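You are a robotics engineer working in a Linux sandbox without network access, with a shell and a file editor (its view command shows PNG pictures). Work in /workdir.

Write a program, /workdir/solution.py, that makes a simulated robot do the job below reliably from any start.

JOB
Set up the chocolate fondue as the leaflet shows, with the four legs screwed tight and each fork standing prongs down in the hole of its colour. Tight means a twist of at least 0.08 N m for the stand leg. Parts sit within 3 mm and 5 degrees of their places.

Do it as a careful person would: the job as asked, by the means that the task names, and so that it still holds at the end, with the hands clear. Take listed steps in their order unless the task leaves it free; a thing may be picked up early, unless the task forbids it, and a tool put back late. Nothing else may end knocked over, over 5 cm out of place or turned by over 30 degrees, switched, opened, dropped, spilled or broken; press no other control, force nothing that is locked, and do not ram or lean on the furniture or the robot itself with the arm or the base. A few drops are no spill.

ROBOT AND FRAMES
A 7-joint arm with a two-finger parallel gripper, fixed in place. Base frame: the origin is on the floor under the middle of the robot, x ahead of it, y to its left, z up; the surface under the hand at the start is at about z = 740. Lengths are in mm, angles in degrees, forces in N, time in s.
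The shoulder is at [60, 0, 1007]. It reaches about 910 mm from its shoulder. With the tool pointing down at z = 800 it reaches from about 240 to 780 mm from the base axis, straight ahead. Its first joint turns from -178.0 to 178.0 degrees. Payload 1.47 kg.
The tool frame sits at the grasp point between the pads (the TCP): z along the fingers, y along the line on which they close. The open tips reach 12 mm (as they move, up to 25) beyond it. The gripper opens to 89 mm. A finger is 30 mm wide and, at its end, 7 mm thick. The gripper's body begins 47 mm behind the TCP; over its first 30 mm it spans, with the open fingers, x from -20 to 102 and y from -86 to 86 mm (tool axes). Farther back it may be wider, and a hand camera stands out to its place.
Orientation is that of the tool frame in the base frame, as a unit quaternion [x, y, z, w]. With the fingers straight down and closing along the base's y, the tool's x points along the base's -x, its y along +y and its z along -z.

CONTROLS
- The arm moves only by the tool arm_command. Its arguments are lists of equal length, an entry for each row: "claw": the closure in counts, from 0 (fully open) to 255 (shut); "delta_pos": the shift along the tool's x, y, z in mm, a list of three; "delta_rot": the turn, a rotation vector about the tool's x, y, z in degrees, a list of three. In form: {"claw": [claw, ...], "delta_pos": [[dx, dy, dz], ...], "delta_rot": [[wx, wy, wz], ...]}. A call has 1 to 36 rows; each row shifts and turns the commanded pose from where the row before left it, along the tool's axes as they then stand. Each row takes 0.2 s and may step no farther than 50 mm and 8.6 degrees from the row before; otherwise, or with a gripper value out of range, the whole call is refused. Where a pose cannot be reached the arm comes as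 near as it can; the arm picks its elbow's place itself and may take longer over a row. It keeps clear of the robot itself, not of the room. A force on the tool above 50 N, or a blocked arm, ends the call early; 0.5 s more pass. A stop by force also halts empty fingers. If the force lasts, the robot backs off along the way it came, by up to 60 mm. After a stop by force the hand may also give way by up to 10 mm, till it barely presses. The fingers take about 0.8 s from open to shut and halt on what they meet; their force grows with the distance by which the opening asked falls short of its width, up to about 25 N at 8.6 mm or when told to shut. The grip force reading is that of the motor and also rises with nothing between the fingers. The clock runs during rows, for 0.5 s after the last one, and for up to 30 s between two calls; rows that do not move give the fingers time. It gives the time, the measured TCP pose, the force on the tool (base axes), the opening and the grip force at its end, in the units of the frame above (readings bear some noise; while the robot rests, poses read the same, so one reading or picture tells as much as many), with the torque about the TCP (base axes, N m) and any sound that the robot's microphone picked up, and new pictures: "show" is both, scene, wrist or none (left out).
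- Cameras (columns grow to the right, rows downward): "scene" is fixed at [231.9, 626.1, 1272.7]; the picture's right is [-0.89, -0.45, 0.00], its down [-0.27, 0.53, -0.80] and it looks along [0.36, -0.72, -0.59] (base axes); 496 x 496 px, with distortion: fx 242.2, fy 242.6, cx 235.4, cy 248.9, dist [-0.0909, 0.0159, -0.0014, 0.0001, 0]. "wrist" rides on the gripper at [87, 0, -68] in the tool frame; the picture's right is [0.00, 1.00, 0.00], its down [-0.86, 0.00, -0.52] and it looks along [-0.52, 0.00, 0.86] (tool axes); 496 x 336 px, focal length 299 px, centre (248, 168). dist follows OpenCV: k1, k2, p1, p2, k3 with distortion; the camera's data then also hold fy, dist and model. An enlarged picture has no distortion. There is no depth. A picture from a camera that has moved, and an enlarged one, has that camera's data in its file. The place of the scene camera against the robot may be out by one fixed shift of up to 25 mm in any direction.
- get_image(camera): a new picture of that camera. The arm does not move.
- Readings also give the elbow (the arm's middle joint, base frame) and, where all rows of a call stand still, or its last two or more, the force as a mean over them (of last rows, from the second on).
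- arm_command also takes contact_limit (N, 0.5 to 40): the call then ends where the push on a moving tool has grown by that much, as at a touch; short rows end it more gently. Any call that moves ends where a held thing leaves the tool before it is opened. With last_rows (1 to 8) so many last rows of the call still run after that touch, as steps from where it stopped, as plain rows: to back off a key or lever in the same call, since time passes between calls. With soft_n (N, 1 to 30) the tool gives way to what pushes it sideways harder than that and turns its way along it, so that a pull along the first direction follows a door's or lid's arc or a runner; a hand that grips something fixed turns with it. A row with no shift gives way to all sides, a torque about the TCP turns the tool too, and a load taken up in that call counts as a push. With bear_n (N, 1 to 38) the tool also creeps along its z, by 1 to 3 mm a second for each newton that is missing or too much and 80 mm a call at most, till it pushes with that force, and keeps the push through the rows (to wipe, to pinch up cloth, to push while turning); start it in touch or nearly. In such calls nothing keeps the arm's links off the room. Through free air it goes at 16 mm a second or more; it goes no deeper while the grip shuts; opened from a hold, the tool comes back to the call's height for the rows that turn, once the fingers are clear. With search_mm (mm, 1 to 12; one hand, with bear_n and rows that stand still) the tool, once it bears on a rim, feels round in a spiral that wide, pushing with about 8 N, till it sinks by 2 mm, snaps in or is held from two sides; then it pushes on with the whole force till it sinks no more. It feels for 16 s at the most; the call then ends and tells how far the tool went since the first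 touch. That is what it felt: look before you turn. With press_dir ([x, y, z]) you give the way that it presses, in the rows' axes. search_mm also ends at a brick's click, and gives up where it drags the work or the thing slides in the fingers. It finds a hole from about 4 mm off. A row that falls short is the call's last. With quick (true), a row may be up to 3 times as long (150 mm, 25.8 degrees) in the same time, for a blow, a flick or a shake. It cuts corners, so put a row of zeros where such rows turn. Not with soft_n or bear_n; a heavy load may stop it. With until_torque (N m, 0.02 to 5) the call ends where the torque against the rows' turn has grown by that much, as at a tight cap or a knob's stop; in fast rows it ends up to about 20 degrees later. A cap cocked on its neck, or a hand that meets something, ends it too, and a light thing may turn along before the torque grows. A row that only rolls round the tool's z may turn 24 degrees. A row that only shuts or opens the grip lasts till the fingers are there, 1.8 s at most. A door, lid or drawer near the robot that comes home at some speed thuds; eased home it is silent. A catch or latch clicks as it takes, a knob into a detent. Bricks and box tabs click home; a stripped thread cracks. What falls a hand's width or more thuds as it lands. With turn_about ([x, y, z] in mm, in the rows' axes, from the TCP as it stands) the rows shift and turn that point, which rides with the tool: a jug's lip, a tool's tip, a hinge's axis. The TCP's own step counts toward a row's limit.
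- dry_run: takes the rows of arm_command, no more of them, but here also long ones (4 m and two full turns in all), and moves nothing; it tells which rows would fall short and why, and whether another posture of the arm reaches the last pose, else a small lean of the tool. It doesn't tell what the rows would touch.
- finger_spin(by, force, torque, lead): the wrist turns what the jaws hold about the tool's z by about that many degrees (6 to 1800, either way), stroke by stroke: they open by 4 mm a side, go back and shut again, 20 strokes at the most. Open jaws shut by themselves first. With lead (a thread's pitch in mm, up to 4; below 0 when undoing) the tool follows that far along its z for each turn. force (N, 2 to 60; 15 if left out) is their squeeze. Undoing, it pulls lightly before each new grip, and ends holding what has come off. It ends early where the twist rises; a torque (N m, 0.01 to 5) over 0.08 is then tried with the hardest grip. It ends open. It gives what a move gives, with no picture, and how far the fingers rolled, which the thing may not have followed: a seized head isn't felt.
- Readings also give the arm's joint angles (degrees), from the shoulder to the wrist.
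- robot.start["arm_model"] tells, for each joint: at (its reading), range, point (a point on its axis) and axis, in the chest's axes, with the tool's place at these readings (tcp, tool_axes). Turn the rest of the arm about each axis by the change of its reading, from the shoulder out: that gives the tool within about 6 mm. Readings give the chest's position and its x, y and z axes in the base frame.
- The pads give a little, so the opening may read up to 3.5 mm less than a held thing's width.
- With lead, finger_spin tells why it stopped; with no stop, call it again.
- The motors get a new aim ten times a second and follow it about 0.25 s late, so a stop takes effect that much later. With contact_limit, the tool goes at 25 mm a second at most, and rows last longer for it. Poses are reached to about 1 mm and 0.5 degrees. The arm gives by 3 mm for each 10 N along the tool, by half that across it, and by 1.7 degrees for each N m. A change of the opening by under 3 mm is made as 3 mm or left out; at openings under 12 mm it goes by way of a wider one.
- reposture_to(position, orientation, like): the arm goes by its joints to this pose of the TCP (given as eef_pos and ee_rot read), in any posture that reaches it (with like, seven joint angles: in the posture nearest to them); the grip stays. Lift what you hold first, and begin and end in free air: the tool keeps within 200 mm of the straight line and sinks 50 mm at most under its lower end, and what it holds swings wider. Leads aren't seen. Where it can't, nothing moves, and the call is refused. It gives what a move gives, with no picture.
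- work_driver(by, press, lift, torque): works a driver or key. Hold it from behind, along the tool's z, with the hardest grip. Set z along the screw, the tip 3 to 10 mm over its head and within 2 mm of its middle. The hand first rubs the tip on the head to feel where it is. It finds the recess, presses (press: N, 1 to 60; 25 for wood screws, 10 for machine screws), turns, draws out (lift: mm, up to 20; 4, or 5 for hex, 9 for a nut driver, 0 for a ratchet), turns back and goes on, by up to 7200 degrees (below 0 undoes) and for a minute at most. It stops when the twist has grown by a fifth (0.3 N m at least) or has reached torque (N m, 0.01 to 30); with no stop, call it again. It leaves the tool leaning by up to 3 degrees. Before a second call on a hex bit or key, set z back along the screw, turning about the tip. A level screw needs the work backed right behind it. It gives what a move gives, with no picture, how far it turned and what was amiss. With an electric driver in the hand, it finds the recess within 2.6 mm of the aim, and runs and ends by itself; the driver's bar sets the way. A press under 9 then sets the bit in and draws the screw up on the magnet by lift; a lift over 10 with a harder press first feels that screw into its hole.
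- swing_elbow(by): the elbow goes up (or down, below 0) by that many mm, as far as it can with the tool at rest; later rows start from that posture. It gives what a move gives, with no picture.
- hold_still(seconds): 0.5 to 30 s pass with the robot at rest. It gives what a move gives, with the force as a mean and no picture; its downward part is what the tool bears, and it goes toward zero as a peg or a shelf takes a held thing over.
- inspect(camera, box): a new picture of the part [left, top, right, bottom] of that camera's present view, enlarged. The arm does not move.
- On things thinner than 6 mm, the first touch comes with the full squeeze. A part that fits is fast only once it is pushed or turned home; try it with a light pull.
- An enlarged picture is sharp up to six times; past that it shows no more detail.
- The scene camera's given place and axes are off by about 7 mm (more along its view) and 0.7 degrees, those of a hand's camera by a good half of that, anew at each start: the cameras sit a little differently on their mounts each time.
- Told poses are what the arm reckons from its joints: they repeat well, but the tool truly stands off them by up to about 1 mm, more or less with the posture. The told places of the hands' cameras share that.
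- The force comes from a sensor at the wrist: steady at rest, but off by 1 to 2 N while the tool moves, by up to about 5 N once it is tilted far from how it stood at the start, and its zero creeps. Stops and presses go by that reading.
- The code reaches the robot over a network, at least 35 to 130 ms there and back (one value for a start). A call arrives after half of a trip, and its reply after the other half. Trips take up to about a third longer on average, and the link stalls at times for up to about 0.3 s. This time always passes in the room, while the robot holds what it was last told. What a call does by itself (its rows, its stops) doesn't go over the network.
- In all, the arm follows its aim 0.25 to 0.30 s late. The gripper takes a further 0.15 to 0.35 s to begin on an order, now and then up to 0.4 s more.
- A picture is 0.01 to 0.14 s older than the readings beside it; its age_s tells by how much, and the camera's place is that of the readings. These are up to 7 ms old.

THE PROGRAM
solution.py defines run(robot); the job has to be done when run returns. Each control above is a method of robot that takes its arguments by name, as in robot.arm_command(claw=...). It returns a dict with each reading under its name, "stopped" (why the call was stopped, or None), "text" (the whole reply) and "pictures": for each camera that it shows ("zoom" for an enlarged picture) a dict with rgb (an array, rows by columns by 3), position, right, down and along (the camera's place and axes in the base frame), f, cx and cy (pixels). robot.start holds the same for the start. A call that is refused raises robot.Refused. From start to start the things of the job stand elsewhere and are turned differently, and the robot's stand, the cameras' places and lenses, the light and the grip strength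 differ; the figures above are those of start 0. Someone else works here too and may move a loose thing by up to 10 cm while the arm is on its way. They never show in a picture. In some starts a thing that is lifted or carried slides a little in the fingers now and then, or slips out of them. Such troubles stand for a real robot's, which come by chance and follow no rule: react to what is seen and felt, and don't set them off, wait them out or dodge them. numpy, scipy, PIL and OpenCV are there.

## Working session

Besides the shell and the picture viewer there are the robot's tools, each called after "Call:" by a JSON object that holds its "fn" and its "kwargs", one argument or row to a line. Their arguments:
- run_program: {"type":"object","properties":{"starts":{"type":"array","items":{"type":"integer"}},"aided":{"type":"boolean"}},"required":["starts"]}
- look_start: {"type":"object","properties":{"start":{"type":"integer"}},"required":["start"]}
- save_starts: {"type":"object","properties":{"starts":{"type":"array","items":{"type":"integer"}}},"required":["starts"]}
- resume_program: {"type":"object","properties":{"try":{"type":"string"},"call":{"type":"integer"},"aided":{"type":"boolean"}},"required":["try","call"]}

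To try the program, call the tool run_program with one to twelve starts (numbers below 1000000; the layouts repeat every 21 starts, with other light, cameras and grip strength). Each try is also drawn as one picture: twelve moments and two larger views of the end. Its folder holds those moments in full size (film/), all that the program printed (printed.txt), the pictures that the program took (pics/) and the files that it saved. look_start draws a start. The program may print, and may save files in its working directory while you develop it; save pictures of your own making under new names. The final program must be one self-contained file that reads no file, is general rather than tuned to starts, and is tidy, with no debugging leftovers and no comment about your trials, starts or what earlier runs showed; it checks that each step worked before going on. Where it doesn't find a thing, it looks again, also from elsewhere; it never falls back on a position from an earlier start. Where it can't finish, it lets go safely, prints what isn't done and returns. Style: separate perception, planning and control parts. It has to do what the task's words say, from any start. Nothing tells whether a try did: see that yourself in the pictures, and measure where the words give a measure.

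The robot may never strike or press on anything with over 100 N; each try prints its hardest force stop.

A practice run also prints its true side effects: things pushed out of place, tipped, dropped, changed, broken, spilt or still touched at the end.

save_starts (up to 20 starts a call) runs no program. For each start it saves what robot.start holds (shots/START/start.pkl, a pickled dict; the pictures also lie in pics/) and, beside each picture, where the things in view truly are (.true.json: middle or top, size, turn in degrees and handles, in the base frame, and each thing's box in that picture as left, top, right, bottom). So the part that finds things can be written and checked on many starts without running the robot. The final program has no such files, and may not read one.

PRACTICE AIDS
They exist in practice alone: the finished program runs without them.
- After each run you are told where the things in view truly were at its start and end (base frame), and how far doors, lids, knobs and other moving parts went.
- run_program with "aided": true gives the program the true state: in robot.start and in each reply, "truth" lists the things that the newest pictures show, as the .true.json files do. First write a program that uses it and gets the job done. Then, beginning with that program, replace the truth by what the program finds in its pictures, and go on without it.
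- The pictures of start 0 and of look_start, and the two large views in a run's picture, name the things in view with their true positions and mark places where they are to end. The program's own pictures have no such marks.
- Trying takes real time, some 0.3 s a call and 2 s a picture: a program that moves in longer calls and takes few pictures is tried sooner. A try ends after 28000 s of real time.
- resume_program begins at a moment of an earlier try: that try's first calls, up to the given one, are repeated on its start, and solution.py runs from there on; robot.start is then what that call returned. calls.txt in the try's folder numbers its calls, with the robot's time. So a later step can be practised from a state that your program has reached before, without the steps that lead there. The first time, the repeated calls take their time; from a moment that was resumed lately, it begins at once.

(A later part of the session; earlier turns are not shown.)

```bash
cd /workdir && cat src/00_base.py src/10_dims.py src/20_vision.py
```

```text
"""Sets up the chocolate fondue: legs, holder, tea light, ring, pot, lid, dishes, forks.

Lengths are in mm and angles in degrees. A pose is a 4 x 4 matrix. A part's frame has its origin
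in the middle of its underside (a fork's at the prong tips) and z along its axis. The board's
frame has x toward the fork blocks and y to the left.
"""
import heapq
import itertools
from contextlib import suppress
from dataclasses import dataclass, field, replace

import cv2
import numpy as np
from scipy.optimize import least_squares, linear_sum_assignment
from scipy.spatial import cKDTree
from scipy.spatial.transform import Rotation

# ======================================================================================
# Geometry
# ======================================================================================

X, Y, Z = np.eye(3)


def unit(v):
    v = np.asarray(v, float)
    return v / np.maximum(np.linalg.norm(v, axis=-1, keepdims=True), 1e-9)


def dot(a, b):
    return np.sum(a * b, axis=-1)


def pose(rotation=np.eye(3), position=np.zeros(3)):
    """A pose, or an array of poses, from rotation matrices and positions."""
    rotation, position = np.asarray(rotation, float), np.asarray(position, float)
    result = np.zeros(np.broadcast_shapes(rotation.shape[:-2], position.shape[:-1]) + (4, 4))
    result[..., :3, :3], result[..., :3, 3], result[..., 3, 3] = rotation, position, 1
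    return result


def shift(x=0.0, y=0.0, z=0.0):
    return pose(position=np.stack(np.broadcast_arrays(x, y, z), -1))


def turn(axis, angle):
    vector = np.multiply.outer(angle, axis)
    matrices = Rotation.from_rotvec(vector.reshape(-1, 3), degrees=True).as_matrix()
    return pose(matrices.reshape(vector.shape + (3,)))


def inverse(t):
    back = np.swapaxes(t[..., :3, :3], -1, -2)
    return pose(back, -(back @ t[..., :3, 3:])[..., 0])


def apply(t, points):
    moved = np.asarray(points, float) @ np.swapaxes(t[..., :3, :3], -1, -2)
    return moved + (t[:3, 3] if t.ndim == 2 else t[..., None, :3, 3])


def frame(z, x, position=np.zeros(3)):
    """The pose with this z axis whose x axis is as near to x as it can be."""
    z = unit(z)
    x = unit(x - z * dot(x, z))
    return pose(np.column_stack([x, np.cross(z, x), z]), position)


def nudge(six):
    """The pose given by three shifts and a rotation vector."""
    return pose(Rotation.from_rotvec(six[3:], degrees=True).as_matrix(), six[:3])


def rotation_vector(t):
    return Rotation.from_matrix(t[:3, :3]).as_rotvec(degrees=True)


def heading(v):
    return np.degrees(np.arctan2(v[1], v[0]))


def direction(angle):
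    return np.stack([np.cos(np.radians(angle)), np.sin(np.radians(angle)), 0 * angle], -1)


def angle_between(a, b):
    return np.degrees(np.arccos(np.clip(dot(unit(a), unit(b)), -1, 1)))


def wrap(angle, period=360):
    return (angle + period / 2) % period - period / 2


def distance(a, b):
    """The level distance between the origins of two poses."""
    return np.linalg.norm(a[..., :2, 3] - b[..., :2, 3], axis=-1)


def is_near(a, b, length, angle):
    miss = inverse(a) @ b
    return np.linalg.norm(miss[:3, 3]) < length and np.linalg.norm(rotation_vector(miss)) < angle


def blend(a, b, share):
    """The pose that lies this share of the way from a to b."""
    rotation = a @ nudge(np.r_[0, 0, 0, share * rotation_vector(inverse(a) @ b)])
    return pose(rotation[:3, :3], a[:3, 3] + share * (b[:3, 3] - a[:3, 3]))


def steps(a, b, length, angle):
    """Poses from a (left out) to b, no farther apart than this length and angle."""
    count = max(np.linalg.norm(b[:3, 3] - a[:3, 3]) / length,
                np.linalg.norm(rotation_vector(inverse(a) @ b)) / angle, 1)
    count = int(np.ceil(count))
    return [blend(a, b, (i + 1) / count) for i in range(count)]


def grid(*axes):
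    return [a.ravel() for a in np.meshgrid(*axes, indexing="ij")]


def span(limit, step):
    """Values from -limit to limit, zero among them."""
    count = int(limit / step)
    return step * np.arange(-count, count + 1.0)


class Trouble(Exception):
    """A step did not go as planned."""


class Missing(Trouble):
    """A part is not where it was last seen."""

    def __init__(self, part):
        super().__init__(f"the {part.kind.name} is not where it was")
        self.part = part


# ======================================================================================
# Dimensions of the hand and of the parts
# ======================================================================================

TABLE = 740.0
FULL_OPENING = 88.9
RELEASE = 9.0           # how much wider than a part the fingers open to let it go
CAMERA_IN_TOOL = frame([-0.517, 0, 0.856], Y, [86.5, 0, -67.4])

BOARD_HALF = (90.0, 172.0)
BOARD_TOP = 22.0
BLOCK_TOP = 84.0
BLOCK_X, BLOCK_Y = (60.5, 86.5), (67.0, 169.0)
STUDS = [(40.0, 40.0), (40.0, -40.0), (-40.0, 40.0), (-40.0, -40.0)]
STUD_TOP = 30.0
DISH_SEATS = [(17.7, 126.7), (17.7, -126.7), (-52.5, 126.7), (-52.5, -126.7)]
HOLES = [(73.5, side * y) for side in (1, -1) for y in (84.2, 118.3, 152.4)]

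MAT_END = -450.0

LEG_SHOULDER = 70.0
THREAD_PITCH, THREAD_LENGTH = 1.0, 4.0
FORK_REST_HEIGHT = 24.0


def tip_depth(opening):
    """How far the finger tips reach beyond the TCP: they swing forward as they close."""
    return np.sqrt(55.0 ** 2 - (35.5 - (FULL_OPENING - opening) / 2) ** 2) - 30.0


def finger_boxes(opening):
    """The fingers as boxes (low corner, high corner) in the tool frame."""
    y, tip = opening / 2, tip_depth(opening)
    swing = 0.13 * opening
    one = np.array([[[-15, y, tip - 40], [15, y + 7, tip]],
                    [[-8, y, tip - 42], [8, y + 14, tip - 8]],
                    [[-14, y - 1, tip - 53], [14, y + 17, tip - 40]],
                    [[-14, y * 0.6, tip - 72], [14, y + 27, tip - 50]],
                    [[-8, y * 0.6, tip - 76 - swing], [8, y + 53 - swing, tip - 55]]])
    other = one.copy()
    other[:, :, 1] = -one[:, ::-1, 1]
    return np.concatenate([one, other])


BODY_BOXES = np.array([[[-22, -52, -80], [25, 52, -47]],
                       [[-30, -52, -120], [31, 52, -80]],
                       [[-38, -48, -185], [38, 48, -120]],
                       [[-57, -18, -122], [-30, 18, -81]],
                       [[30, -8, -128], [80, 8, -88]],
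                       [[72, -22, -102], [103, 22, -64]]], float)


def corners(boxes):
    pick = np.array(list(itertools.product((0, 1), repeat=3)))
    return boxes[:, pick, np.arange(3)]


# ======================================================================================
# Perception: pictures, outlines and how they are matched
# ======================================================================================


def sample(image, uv):
    """The image's values at these (fractional) pixels."""
    flat = np.nan_to_num(uv).reshape(-1, 2).astype(np.float32)
    width = 4096
    padded = np.zeros((-(-len(flat) // width) * width, 2), np.float32)
    padded[:len(flat)] = flat
    values = cv2.remap(image, padded.reshape(-1, width, 2), None, cv2.INTER_LINEAR)
    return values.reshape((-1,) + image.shape[2:])[:len(flat)].reshape(uv.shape[:-1] + image.shape[2:])


def edge_field(tone, blur):
    """The cosine and sine of twice the direction in which the colour changes at sharp edges.

    The size is near 1 at any clear edge, and near 0 on plain surfaces and in soft shadows.
    """
    detail = cv2.GaussianBlur(tone, (0, 0), blur) - cv2.GaussianBlur(tone, (0, 0), 2.5 * blur)
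    gx = cv2.Sobel(detail, cv2.CV_32F, 1, 0) * blur / 8
    gy = cv2.Sobel(detail, cv2.CV_32F, 0, 1) * blur / 8
    xx, yy, xy = (gx * gx).mean(2), (gy * gy).mean(2), (gx * gy).mean(2)
    nearby = cv2.dilate(xx + yy, np.ones((2 * round(1.5 * blur) + 1,) * 2))
    return np.dstack([xx - yy, 2 * xy]) / (0.7 * (xx + yy) + 0.3 * nearby + (0.02 / blur ** 0.7) ** 2)[..., None]


class View:
    """A picture of the hand camera, with the camera's pose and the part that the fingers hide."""

    def __init__(self, picture, mount, tool, opening):
        self.rgb = np.asarray(picture["rgb"])[..., :3].astype(np.float32)
        self.tone = np.log(self.rgb + 10)
        axes = np.column_stack([picture[k] for k in ("right", "down", "along")])
        self.told = pose(Rotation.from_matrix(axes).as_matrix(), picture["position"])
        self.f, self.centre = picture["f"], np.array([picture["cx"], picture["cy"]]) - 0.5
        self.tool, self.opening = tool, opening
        self.fields = {}
        self.mount(mount)

    def mount(self, correction):
        """Applies the correction of the camera's told pose, None while it is not known."""
        self.camera = self.told if correction is None else self.told @ correction
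        self.eye = self.camera[:3, 3]
        margin = 5.0 if correction is None else 1.2
        self.clear = np.zeros(self.rgb.shape[:2], np.float32)
        self.clear[2:-2, 2:-2] = 1
        for box in corners(finger_boxes(self.opening) + [[-margin], [margin]]):
            self.hide(apply(self.tool, box))

    def hide(self, points):
        """Leaves out of all matching what lies behind a convex thing with these points."""
        points = points[self.depth(points) > 15]
        if len(points) > 3:
            cv2.fillConvexPoly(self.clear, cv2.convexHull(self.project(points).astype(np.int32)), 0)

    def cover(self, points):
        """The same for a thing of any shape, with points all over its surface."""
        marks = np.zeros_like(self.clear)
        uv = self.project(points[self.depth(points) > 15]).round().astype(int)
        uv = uv[np.all((uv >= 0) & (uv < marks.shape[::-1]), axis=1)]
        marks[uv[:, 1], uv[:, 0]] = 1
        size = 2 * round(2.2 * self.f / max(np.median(self.depth(points)), 50)) + 1
        self.clear *= 1 - cv2.dilate(marks, cv2.getStructuringElement(cv2.MORPH_ELLIPSE, (size, size)))

    def depth(self, points):
        return (points - self.eye) @ self.camera[:3, 2]

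    def project(self, points):
        local = (points - self.eye) @ self.camera[:3, :3]
        return local[..., :2] / np.maximum(local[..., 2:], 1e-3) * self.f + self.centre

    def ground(self, uv, height):
        """The points at this height that these pixels show."""
        uv = np.asarray(uv, float)
        rays = np.concatenate([(uv - self.centre) / self.f, np.ones_like(uv[..., :1])], -1)
        rays = rays @ self.camera[:3, :3].T
        return self.eye + rays * (height - self.eye[2]) / np.minimum(rays[..., 2:], -0.3)

    def sees(self, uv):
        return sample(self.clear, uv) > 0.99

    def field(self, blur):
        blur = round(max(blur, 1.0) * 2) / 2
        if blur not in self.fields:
            self.fields[blur] = edge_field(self.tone, blur)
        return self.fields[blur]

    def colours(self, points):
        uv = self.project(points)
        return sample(self.rgb, uv)[self.sees(uv)]


class Outline:
    """The edges by which a thing shows in a picture, in its own frame.

    A row holds a point on an axis, the axis, a radius, an angle round the axis, a kind and a
    taper. Rims and lines are fixed on the thing; sides and ends make up the silhouette of a round
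    body and depend on where it is seen from.
    """

    RIM, SIDE, TOP, BOTTOM, LINE = range(5)

    def __init__(self):
        self.rows = np.zeros((0, 13))

    def _add(self, kind, at, heights, radii, angles, taper=0.0):
        heights, radii, angles, kind, taper = (a.ravel() for a in np.broadcast_arrays(heights, radii, angles, kind, taper))
        centres = apply(at, np.outer(heights, Z))
        axes = np.tile(np.r_[at[:3, 2], at[:3, 0]], (len(heights), 1))
        rows = np.column_stack([centres, axes, radii, np.radians(angles), kind, taper])
        self.rows = np.vstack([self.rows, rows])
        return self

    def rim(self, height, radius, count=36, at=np.eye(4)):
        return self._add(self.RIM, at, height, radius, np.arange(count) * 360 / count)

    def sides(self, heights, radii, count=12, at=np.eye(4)):
        radii = np.broadcast_to(radii, 2)
        return self._add(self.SIDE, at, np.linspace(*heights, count)[:, None], np.linspace(*radii, count)[:, None],
                         [0, 180], np.diff(radii) / np.diff(heights))

    def end(self, height, radius, top, count=7, at=np.eye(4), angles=(30, 150)):
        return self._add(self.TOP if top else self.BOTTOM, at, height, radius, np.linspace(*angles, count))

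    def line(self, a, b, count):
        a, b = np.asarray(a, float), np.asarray(b, float)
        at = frame(b - a, np.cross(b - a, [0.1, 0.2, 1.0]), a)
        return self._add(self.LINE, at, np.linalg.norm(b - a) * (np.arange(count) + 0.5) / count, 0, 0)

    def edges(self, poses, eye):
        """Points and tangents of the edges, and which of them can show."""
        rotation = np.swapaxes(poses[..., :3, :3], -1, -2)
        centre = self.rows[:, :3] @ rotation + poses[..., None, :3, 3]
        axis, fixed = self.rows[:, 3:6] @ rotation, self.rows[:, 6:9] @ rotation
        radius, angle, kind, taper = self.rows[:, 9:].T
        sight = centre - eye
        along = dot(sight, axis)
        across = sight - axis * along[..., None]
        lean = np.minimum(radius / np.maximum(np.linalg.norm(across, axis=-1), 1e-6), 1)
        sign = (kind == self.TOP) * 1.0 - (kind == self.BOTTOM)
        side, rim = kind == self.SIDE, kind == self.RIM
        toward = np.where(rim[:, None], fixed, -unit(across))
        share = np.where(side, lean, np.sin(angle) * np.where(sign == 0, 1, sign * np.sign(along)))
        sideways = np.where(side, np.sqrt(1 - lean ** 2), 1) * np.cos(angle)
        radial = toward * share[..., None] + np.cross(toward, axis) * sideways[..., None]
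        tangent = np.where((side | (kind == self.LINE))[:, None], axis + taper[:, None] * radial, np.cross(axis, radial))
        shows = ~((side | (sign * along > 0)) & (lean > 0.6))
        return centre + radial * radius[:, None], tangent, shows

    def in_picture(self, poses, view):
        """Pixels and normals of the edges, their mm per pixel, and which are in view."""
        points, tangents, shows = self.edges(poses, view.eye)
        uv = view.project(points)
        normals = unit((view.project(points + 0.1 * tangents) - uv)[..., ::-1] * [1, -1])
        return uv, normals, view.depth(points) / view.f, shows & view.sees(uv)


def doubled(normals):
    """Normals of edges, in the form that an edge field has."""
    nx, ny = normals[..., 0], normals[..., 1]
    return np.stack([nx * nx - ny * ny, 2 * nx * ny], -1)


def score(views, outline, poses, blur=1.0, least=0.75):
    """How well the outline at these poses matches the views; blur is in mm.

    An outline of which less than the share `least` is in view is marked down.
    """
    if poses.ndim == 3 and len(poses) > 2000:
        return np.concatenate([score(views, outline, poses[i:i + 2000], blur, least)
                               for i in range(0, len(poses), 2000)])
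    total, count = 0.0, 0.0
    for view in views:
        uv, normals, scale, seen = outline.in_picture(poses, view)
        values = sample(view.field(min(blur / max(np.median(scale), 0.05), 8)), uv)
        total = total + np.sum(dot(values, doubled(normals)) * seen, -1)
        count = count + seen.sum(-1)
    return total / np.maximum(count, max(least * len(outline.rows), 1))


def nearest_edges(view, outline, at, reach):
    """For each point of the outline, the best edge in the picture within reach (mm) of it."""
    uv, normals, scale, seen = outline.in_picture(at, view)
    reach = np.maximum(reach / np.maximum(scale, 0.02), 2.0)
    offsets = np.linspace(-1, 1, 33)
    line = uv[:, None] + normals[:, None] * (reach[:, None] * offsets)[..., None]
    tangents = normals[:, None, ::-1] * [1, -1]
    step = normals[:, None] * np.maximum(reach / 10, 0.8)[:, None, None]
    change = np.mean([sample(view.tone, line + k * tangents + step) - sample(view.tone, line + k * tangents - step)
                      for k in (-2, -1, 0, 1, 2)], axis=0)
    strength = np.sqrt(np.mean(change ** 2, -1))
    peak = (strength[:, 1:-1] >= strength[:, :-2]) & (strength[:, 1:-1] > strength[:, 2:])
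    merit = peak * np.sqrt(np.maximum(strength[:, 1:-1], 0)) * np.exp(-offsets[1:-1] ** 2)
    best, index = merit.argmax(1) + 1, np.arange(len(uv))
    before, top, after = (strength[index, best + k] for k in (-1, 0, 1))
    fraction = np.clip(0.5 * (before - after) / np.minimum(before - 2 * top + after, -1e-6), -0.5, 0.5)
    found = uv + normals * (reach * (offsets[best] + fraction / 16))[:, None]
    usable = seen & (merit.max(1) > 0) & view.sees(line[:, 0]) & view.sees(line[:, -1])
    return found, normals, scale, usable * np.clip(top / 0.2, 0, 1)


def refine(views, outline, place, spread, reaches):
    """The parameters for which the outline at place(parameters, view) lies on the views' edges.

    spread tells how far from zero each parameter is expected to be; 0 keeps it there.
    """
    spread = np.asarray(spread, float)
    free = spread > 0

    def expand(scaled):
        parameters = np.zeros(len(spread))
        parameters[free] = scaled * spread[free]
        return parameters

    def residuals(scaled, matches, width):
        parts = []
        for view, (found, normals, scale, weight) in zip(views, matches):
            points = outline.edges(place(expand(scaled), view), view.eye)[0]
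            miss = dot(view.project(points) - found, normals) * scale / width
            parts.append(np.sqrt(weight * np.log1p(miss ** 2)) * np.sign(miss))
        return np.concatenate(parts + [scaled])

    scaled = np.zeros(free.sum())
    for reach in reaches:
        matches = [nearest_edges(v, outline, place(expand(scaled), v), reach) for v in views]
        scaled = least_squares(residuals, scaled, args=(matches, reach / 4), max_nfev=8).x
    return expand(scaled)


def fit(views, outline, start, spread, axes=None, reaches=(3, 2, 1.2, 0.8)):
    """The pose near start at which the outline fits best.

    spread is given along and about the axes of the pose `axes`: the room's, at the thing's
    origin, unless given.
    """
    axes = pose(position=start[:3, 3]) if axes is None else axes
    rest = inverse(axes) @ start
    return axes @ nudge(refine(views, outline, lambda p, _: axes @ nudge(p) @ rest, spread, reaches)) @ rest


def around(start, along, across, yaws=(0,), pivot=np.zeros(3)):
    """Poses near start: shifted along and across its axis on the level, and turned about the pivot."""
    dx, dy, yaw = grid(along, across, yaws)
    centre = pose(position=apply(start, pivot)) @ turn(Z, heading(start[:3, 2]))
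    return centre @ shift(dx, dy) @ turn(Z, yaw) @ inverse(centre) @ start


def best_of(views, outline, poses, blur=1.5):
    return poses[np.argmax(score(views, outline, poses, blur))]


class TopView:
    """A view redrawn as seen from straight above, true to scale in the plane at one height."""

    def __init__(self, view, height, cell):
        rows, columns = view.rgb.shape[:2]
        seen = view.ground([[0, 0], [columns, 0], [0, rows], [columns, rows]], height)[:, :2]
        low, high = np.clip([seen.min(0) - 20, seen.max(0) + 20], view.eye[:2] - 500, view.eye[:2] + 500)
        self.x, self.y = np.meshgrid(*(np.arange(a, b + 8 * cell, cell) for a, b in zip(low, high)))
        uv = view.project(np.dstack([self.x, self.y, np.full_like(self.x, height)]))
        valid = cv2.erode(view.sees(uv).astype(np.float32), np.ones((5, 5)))
        self.cell, self.rgb = cell, sample(view.rgb, uv)
        self.edges = edge_field(np.log(self.rgb + 10), 1.0) * valid[..., None]

    def gather(self, image, points, weights=1.0):
        """For each cell, the weighted mean of the image at these points round it."""
        cells = np.round(points[:, :2] / self.cell).astype(int)
        low, high = np.minimum(cells.min(0), 0), np.maximum(cells.max(0), 0)
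        kernel = np.zeros((high - low + 1)[::-1], np.float32)
        np.add.at(kernel, tuple((cells - low).T[::-1]), weights / len(cells))
        return cv2.filter2D(image, -1, kernel, anchor=tuple(map(int, -low)), borderType=cv2.BORDER_CONSTANT)


def scan(view, outline, patches, rest, height, yaws, threshold, cell=1.8):
    """Poses at which a thing with this outline and these colour patches may lie, the best first.

    rest is its pose when it is at the room's x = y = 0 and not turned, height that of its edges.
    """
    top = TopView(view, height, cell)
    centred = shift(*-apply(rest, outline.rows[:, :3].mean(0))[:2]) @ rest
    masks = [test(top.rgb).astype(np.float32) for _, test in patches]
    best, best_yaw = np.full(top.x.shape, -1.0), np.zeros(top.x.shape)
    for yaw in yaws:
        at = turn(Z, yaw) @ centred
        points, tangents, _ = outline.edges(at, 1e5 * Z)
        level = np.abs(points[:, 2] - height) < 10
        weights = doubled(unit(np.cross(tangents[level], Z)))
        match = sum(top.gather(top.edges[..., i], points[level], weights[:, i]) for i in (0, 1))
        for mask, (spots, _) in zip(masks, patches):
            match *= np.minimum(top.gather(mask, apply(at, spots)) / 0.7, 1)
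        best_yaw[match > best] = yaw
        best = np.maximum(best, match)
    peaks = np.argwhere((best > threshold) & (best >= cv2.dilate(best, np.ones((13, 13)))))
    peaks = sorted(map(tuple, peaks), key=lambda p: -best[p])
    return [shift(top.x[p], top.y[p]) @ turn(Z, best_yaw[p]) @ centred for p in peaks]
```

```bash
cd /workdir && cat src/22_parts.py
```

```text
# ======================================================================================
# Perception: what the parts look like
# ======================================================================================


def revolve(profile, at=np.eye(4), pitch=3.5):
    """Points on the surface swept by a line of (radius, height) pairs turning about z."""
    points = []
    for (r0, z0), (r1, z1) in zip(profile, profile[1:]):
        for share in np.linspace(0, 1, int(np.hypot(r1 - r0, z1 - z0) / pitch) + 2):
            radius, count = r0 + share * (r1 - r0), int(2 * np.pi * max(r0, r1) / pitch) + 4
            points.append(radius * direction(np.arange(count) * 360 / count) + Z * (z0 + share * (z1 - z0)))
    return apply(at, np.vstack(points))


def circle(radius, height):
    return radius * direction(np.arange(0, 360, 20.0)) + Z * height


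def strip(heights, offsets=(0,)):
    """Points along a rod's axis, and to either side of it as it lies."""
    height, offset = grid(heights, offsets)
    return np.outer(height, Z) + np.outer(offset, Y)


def is_orange(rgb):
    return (rgb[..., 0] > 1.5 * rgb[..., 1] + 3) & (rgb[..., 0] > 1.8 * rgb[..., 2] + 3)


def is_yellowish(rgb):
    return (rgb[..., 1] > 1.25 * rgb[..., 2] + 5) & (rgb[..., 0] > 0.95 * rgb[..., 1]) & (rgb[..., 0] < 1.9 * rgb[..., 1])


def is_plain(rgb):
    return np.ptp(rgb, axis=-1) < 0.25 * rgb.max(-1) + 10


def is_white(rgb):
    return is_plain(rgb) & (rgb.mean(-1) > 110)


def is_dark(rgb):
    return is_plain(rgb) & (rgb.mean(-1) < 120)


def is_vivid(rgb):
    return np.ptp(rgb, axis=-1) > 0.35 * rgb.max(-1) + 10


def is_dyed(rgb):
    return is_vivid(rgb) | (rgb.min(-1) > 115)


def is_not(test):
    return lambda rgb: ~test(rgb)


@dataclass
class Rest:
    """A way in which a part can rest, and how to scan for it."""

    pose: np.ndarray
    height: float           # of its clearest edges
    yaws: tuple = (0,)
    cue: Outline = None     # what to scan for, if not the part's outline and patches
    patches: list = None


@dataclass(eq=False)
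class Kind:
    """What parts of one kind have in common."""

    name: str
    count: int
    surface: np.ndarray     # points on it
    outline: Outline
    patches: list           # (points on it, test of their colour)
    rests: list
    bright: tuple = None    # points on it that are much brighter than other points on it
    sure: float = 0.5       # the likeness in a wide view that needs no closer look
    on_end: Outline = None  # its outline when it stands upright, if more of it shows then

    def __post_init__(self):
        self.box = np.array([self.surface.min(0), self.surface.max(0)])
        self.middle = self.box.mean(0)

    def outline_at(self, poses):
        return self.on_end if self.on_end and upright(poses.reshape(-1, 4, 4)[0]) else self.outline


def lying(height, slope):
    """The pose of a rod that lies along x with its origin at this height."""
    return shift(z=TABLE + height) @ turn(Y, 90 - slope)


STANDING = shift(z=TABLE)
ANY_TURN = np.arange(0, 360, 5.0)
POT_HANDLE = shift(52, 0, 44) @ turn(Y, 85)
HANDLE_PATCH = [(strip(np.arange(104, 168, 4), (-2.5, 2.5)), is_dyed)]
HANDLE_CUE = Outline().sides((102, 168), 6.0, 16)
IN_RACK = lying(FORK_REST_HEIGHT, 0)

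LEG = Kind(
    "leg", 4, revolve([(11.2, 0), (11.2, 9), (8, 13.4), (8, 70), (3.3, 70), (3.3, 79.5)]),
    Outline().sides((1.5, 8), 11.25, 5).sides((9.7, 12.7), (10.7, 8.35), 3).sides((16, 68), 7.82, 10)
    .sides((71.5, 76.5), 3.35, 4).end(79.4, 2.3, True, 5).end(0, 11.25, False, 9).end(70.2, 7.82, True, 9),
    [(strip(np.arange(3, 68, 4), (-3, 3)), is_dark)],
    [Rest(lying(11.7, -3), 10, ANY_TURN), Rest(STANDING, 5, cue=Outline().rim(5, 11.5), patches=[(circle(9, 5), is_dark)])],
    bright=(strip([72.5, 74.5, 76.5], (-1.8, 0, 1.8)), strip([50, 56, 62, 66], (-4, 0, 4))), sure=1.0,
    on_end=Outline().sides((1.5, 8), 11.25, 3).sides((16, 68), 7.82, 10).end(0, 11.25, False, 7).end(9, 11.25, False, 9)
    .rim(70.2, 7.82, 24).rim(77.9, 3.35, 12).rim(79.5, 1.8, 8))
HOLDER = Kind(
    "tea light holder", 1, revolve([(23.5, 0), (23.5, 15.6), (19.5, 15.6)]),
    Outline().rim(15.6, 23.47).rim(15.6, 20.7).sides((2, 14), 23.5, 2).end(0, 23.3, False),
    [(circle(21.5, 16), is_yellowish), (circle(8, 12), is_yellowish)],
    [Rest(STANDING, 16)])
TEA_LIGHT = Kind(
    "tea light", 1, revolve([(19.2, 0), (19.2, 18), (0, 18)]),
    Outline().rim(18, 19.2, 48),
    [(circle(12, 16), is_white), (circle(5, 16), is_white)],
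    [Rest(STANDING, 18)])
RING = Kind(
    "ring", 1, np.vstack([revolve([(68, 9.5), (68, 13.5), (44, 13.5)]), revolve([(56, 0), (57, 0)])]),
    Outline().rim(13.7, 68.2, 72).rim(12.9, 43.25, 48),
    [(circle(56, 13.5), is_dark)],
    [Rest(STANDING, 13.5)])
POT = Kind(
    "pot", 1, np.vstack([revolve([(38, 0), (53, 18), (52.4, 62), (48.8, 62), (48.8, 20), (35, 5)]),
                         revolve([(9, 0), (11, 62), (0, 66)], POT_HANDLE)]),
    Outline().rim(61.2, 52.35, 48).rim(61.2, 48.85, 48).sides((8, 58), (9.0, 11.5), 16, POT_HANDLE),
    [(circle(50.6, 62), is_not(is_plain)), (circle(25, 55), is_not(is_orange)),
     (apply(POT_HANDLE, strip(np.arange(10, 60, 5), (-4, 4))), is_orange)],
    [Rest(STANDING, 62, cue=Outline().rim(62, 52.4, 48).rim(62, 48.85, 48), patches=[(circle(25, 55), is_not(is_orange))])])
LID = Kind(
    "lid", 1, revolve([(47, 0), (53.3, 7), (53.3, 9), (8, 20), (13.1, 28), (13.1, 36), (9, 40), (0, 40)]),
    Outline().rim(7.4, 53.35, 72).rim(40.1, 9.05, 18).end(28, 13.1, False, 9, angles=(0, 180)),
    [(circle(40, 12), is_orange), (circle(25, 16), is_orange)],
    [Rest(STANDING, 7)])
DISH = Kind(
    "dish", 4, revolve([(27.7, 0), (27.7, 32), (24.2, 32), (24.2, 4)]),
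    Outline().rim(32, 27.75, 48).rim(32, 25.3, 24),
    [(circle(26, 32), is_white), (circle(10, 28), is_plain)],
    [Rest(STANDING, 32)])
FORK = Kind(
    "fork", 6, revolve([(3.5, 0), (3.5, 20), (2, 25), (2, 100), (6, 100), (6, 170)]),
    Outline().sides((105, 160), 6.0, 16).sides((28, 96), 1.6, 10).sides((3, 17), 3.3, 4)
    .end(99.7, 4.6, False, 7).end(169.3, 3.6, True, 7).sides((163, 168), (5.7, 4.0), 3),
    HANDLE_PATCH + [(strip([103, 105], (-2.5, 2.5)), is_dyed), (strip([165, 167], (-2, 2)), is_dyed),
                    (strip(np.arange(25, 96, 4), (-5, 0, 5)), is_not(is_vivid))],
    [Rest(IN_RACK, FORK_REST_HEIGHT, ANY_TURN[:36], HANDLE_CUE, HANDLE_PATCH),
     Rest(lying(1, 2.2), 6, ANY_TURN[:36], HANDLE_CUE, HANDLE_PATCH)],
    bright=(strip(np.arange(104, 150, 5), (-3, 3)), strip(np.arange(104, 150, 5), (-11, 11))), sure=0.45)
KINDS = [POT, LID, RING, DISH, HOLDER, TEA_LIGHT, FORK, LEG]


def merit(views, kind, poses, blur):
    """The score of a part's outline at these poses, marked down where its colours are wrong."""
    result = score(views, kind.outline_at(poses), poses, blur)
    for points, test in kind.patches:
        pixels = [v.project(apply(poses, points)) for v in views]
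        seen = [v.sees(uv) for v, uv in zip(views, pixels)]
        right = sum((test(sample(v.rgb, uv)) & s).sum(-1) for v, uv, s in zip(views, pixels, seen))
        result = result * np.clip((right + 0.5) / (0.7 * sum(s.sum(-1) for s in seen) + 0.5), 0.1, 1)
    if kind.bright:
        light, dark = (np.mean([sample(v.tone, v.project(apply(poses, p))) for v in views], axis=0) for p in kind.bright)
        hidden = ~np.any([v.sees(v.project(apply(poses, kind.bright[0]))) for v in views], axis=0)
        brighter = np.clip(0.3 + 1.2 * (light - dark.mean(-2, keepdims=True)).max(-1), 0.3, 1)
        result = result * np.where(hidden, 0.75, brighter).mean(-1)
    return result


def showing(views, outline, at, least=0.6):
    """Those of the views that show most of the outline."""
    return [v for v in views if outline.in_picture(at, v)[3].mean() >= least]


def likeness(views, kind, at, blur=0.8):
    """How sure it is, from 0 to 1, that the views show a part of this kind at this pose."""
    views = showing(views, kind.outline_at(at), at)
    return float(merit(views, kind, at, blur)) if views else 0.0


def upright(at):
    return at[2, 2] > 0.9


def pivot_of(kind, at):
    """The middle of what a part is best known by."""
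    return np.zeros(3) if upright(at) else 135 * Z if kind is FORK else kind.middle


def first_guess(views, kind, start):
    """The pose near a scan's hit that also tells which way the part points."""
    if not upright(start):
        along, yaws = (span(21, 3), span(10, 5)) if kind is LEG else (span(36, 3), span(2, 2))
        poses = around(start, along, span(3, 3), np.r_[yaws, yaws + 180], pivot_of(kind, start))
    elif kind is POT:
        poses = around(start, [0], [0], np.arange(0, 360, 1.5))
    else:
        poses = around(start, span(3, 1.5), span(3, 1.5))
    return poses[np.argmax(merit(views, kind, poses, 1.5))]


def nearby(kind, start, limit, step):
    """Poses within limit of start in which a part can rest: shifted and turned on its support only."""
    turns = not upright(start) or kind is POT
    return around(start, span(limit + step * turns, step), span(limit, step), span(turns * (step + limit / 2), step),
                  pivot_of(kind, start))


def settle(views, kind, start, limit):
    """The pose of a part that rests within limit of start."""
    poses = nearby(kind, start, limit, 1.5)
    at = poses[np.argmax(merit(views, kind, poses, 1.2))]
    return best_of(views, kind.outline_at(at), nearby(kind, at, 1, 0.5), 0.5)


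def pinpoint(views, kind, start, limit):
    """The same to a fraction of a pixel, by the outline alone, and how well that matches."""
    outline, poses = kind.outline_at(start), nearby(kind, start, limit, 1.5)
    best = poses[np.argsort(-score(views, outline, poses, 1.2))[:4]]
    at = best_of(views, outline, np.concatenate([nearby(kind, t, 1, 0.5) for t in best]), 0.6)
    fine = fit(views, outline, at, [0.5, 0.5, 0, 0, 0, 0.5 * (not upright(at) or kind is POT)], reaches=(0.8, 0.6))
    matches = score(views, outline, np.array([at, fine]), 0.6)
    return (fine, matches[1]) if matches[1] > matches[0] - 0.03 else (at, matches[0])


def measured(view, kind, start, limit):
    """The same from one close view. A rod that lies may be farther off along its axis, or the other way round."""
    starts = [start]
    for yaw in () if upright(start) else (0, 180):
        poses = around(start, span(30, 2), span(limit, 1.5), yaw + span(9, 3), pivot_of(kind, start))
        starts.append(best_of([view], kind.outline, poses))
    found = [pinpoint([view], kind, at, 3 if i else limit) for i, at in enumerate(starts)]
    return max(found, key=lambda pair: pair[1])


def vouched(views, kind, at):
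    """The mean likeness of a part in all views that show it: they agree only at its true height."""
    sure = [likeness([v], kind, settle([v], kind, at, 1.5)) for v in showing(views, kind.outline, at, 0.7)]
    return sum(sure) / (len(sure) + 0.2)


def colour_of(view, kind, at):
    colours = view.colours(apply(at, kind.patches[0][0]))
    return np.median(colours, axis=0) if len(colours) else np.zeros(3)


def socket_outline():
    """The four sockets under the ring, as far as they show from a low angle."""
    outline = Outline()
    for x, y in STUDS:
        outline.sides((0.7, 8), 7.5, 6, shift(x, y)).end(0, 7.5, False, 13, shift(x, y), (10, 170))
    return outline


SOCKETS = socket_outline()


def ring_turn(views, at):
    """The ring's pose with its sockets where the views show them, and how sure that is."""
    def match(poses, blur):
        total = count = 0
        for view in views:
            uv, normals, scale, seen = SOCKETS.in_picture(poses, view)
            points = SOCKETS.edges(poses, view.eye)[0]
            radii = [np.linalg.norm((points + (view.eye - points) * ((at[2, 3] + height - points[..., 2:])
                                                                     / (view.eye[2] - points[..., 2:])))[..., :2] - at[:2, 3], axis=-1)
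                     for height in (9, 13.5)]
            seen = seen & ((np.minimum(*radii) > 69) | (np.maximum(*radii) < 42.5))
            values = sample(view.field(blur / np.median(scale)), uv)
            total, count = total + np.sum(dot(values, doubled(normals)) * seen, -1), count + seen.sum(-1)
        return total / np.maximum(count, 20 * len(views))

    poses = at @ turn(Z, np.arange(0, 90, 0.5))
    poses = poses[np.argmax(match(poses, 1.0))] @ turn(Z, span(1.5, 0.1))
    matches = match(poses, 0.5)
    return poses[np.argmax(matches)], matches.max()


def as_gripped(view, kind, at):
    """The pose of a part that the fingers have closed on, and which still rests on its support."""
    outline, poses = kind.outline_at(at), around(at, span(3, 0.75), span(3, 0.75))
    near = poses[np.argmax(score([view], outline, poses, 1.0, least=0.3) * (1 - 0.03 * distance(poses, at)))]
    return fit([view], outline, near, [1, 1, 0, 0, 0, 0.5 * (not upright(at))], reaches=(1.5, 1, 0.7))


def in_hand(view, kind, at):
    """The pose of a held part that was at this one, and may have slid or swung between the pads since.

    Its distance from the camera shows only faintly, so it is taken to have crept straight down
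    unless the picture clearly says otherwise.
    """
    def match(poses, blur):
        return score([view], outline, poses, blur, least=0.3)

    def best(downs, acrosses, swings, spread):
        down, across, swing = grid(downs, acrosses, swings)
        poses = pads @ shift(down, across) @ turn(Z, swing) @ inverse(pads) @ at
        doubt = 0.006 * np.abs(down) + 0.02 * np.abs(across) + 0.008 * np.abs(swing)
        return fit([view], outline, poses[np.argmax(match(poses, 1.2) * (1 - doubt))], spread, pads, (2, 1.5, 1, 0.7))

    pads = frame(view.tool[:3, 1], -Z, apply(view.tool, 15 * Z))
    outline, sag = kind.outline_at(at), {LEG: 0.3, FORK: 0.3, POT: 1.0}.get(kind, 0)
    crept = best(np.arange(-1, 4.1, 1), [0], [0], [1, 0, 1, 0, sag, 0])
    slid = best(np.arange(-6, 18.1, 1.5), span(9, 1.5), span(16, 2), [1, 0.1, 0.5, 0, sag, 1])
    return slid if match(slid, 0.8) > 1.2 * match(crept, 0.8) + 0.05 else crept


FORK_IN_HOLE = (Outline().sides((105, 160), 6.0, 16).sides((68, 96), 1.6, 6).end(99.7, 4.6, False, 7)
                .end(169.3, 3.6, True, 7).sides((163, 168), (5.7, 4.0), 3))


def on_seat(views, kind, at):
    """The pose of a part that was put down at this one, which it may have missed, and how sure that is."""
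    if kind is FORK:
        x, y, z = grid(span(6, 0.5), span(6, 0.5), span(6, 2))
        outline, poses, spread = FORK_IN_HOLE, at @ shift(z=z) @ turn(X, x) @ turn(Y, y), [0.3, 0.3, 1, 1, 1, 0]
    else:
        outline, poses, spread = kind.outline_at(at), shift(*grid(span(5, 1), span(5, 1), span(8, 1))) @ at, [1, 1, 1, 1, 1, kind is POT]
    found = best_of(views, outline, poses, 1.0)
    if kind is POT:
        found = best_of(views, outline, found @ turn(Z, span(30, 0.5)), 1.0)
    found = fit(views, outline, found, spread, reaches=(2, 1.2, 0.8))
    return found, float(score(views, outline, found, 0.8))
```

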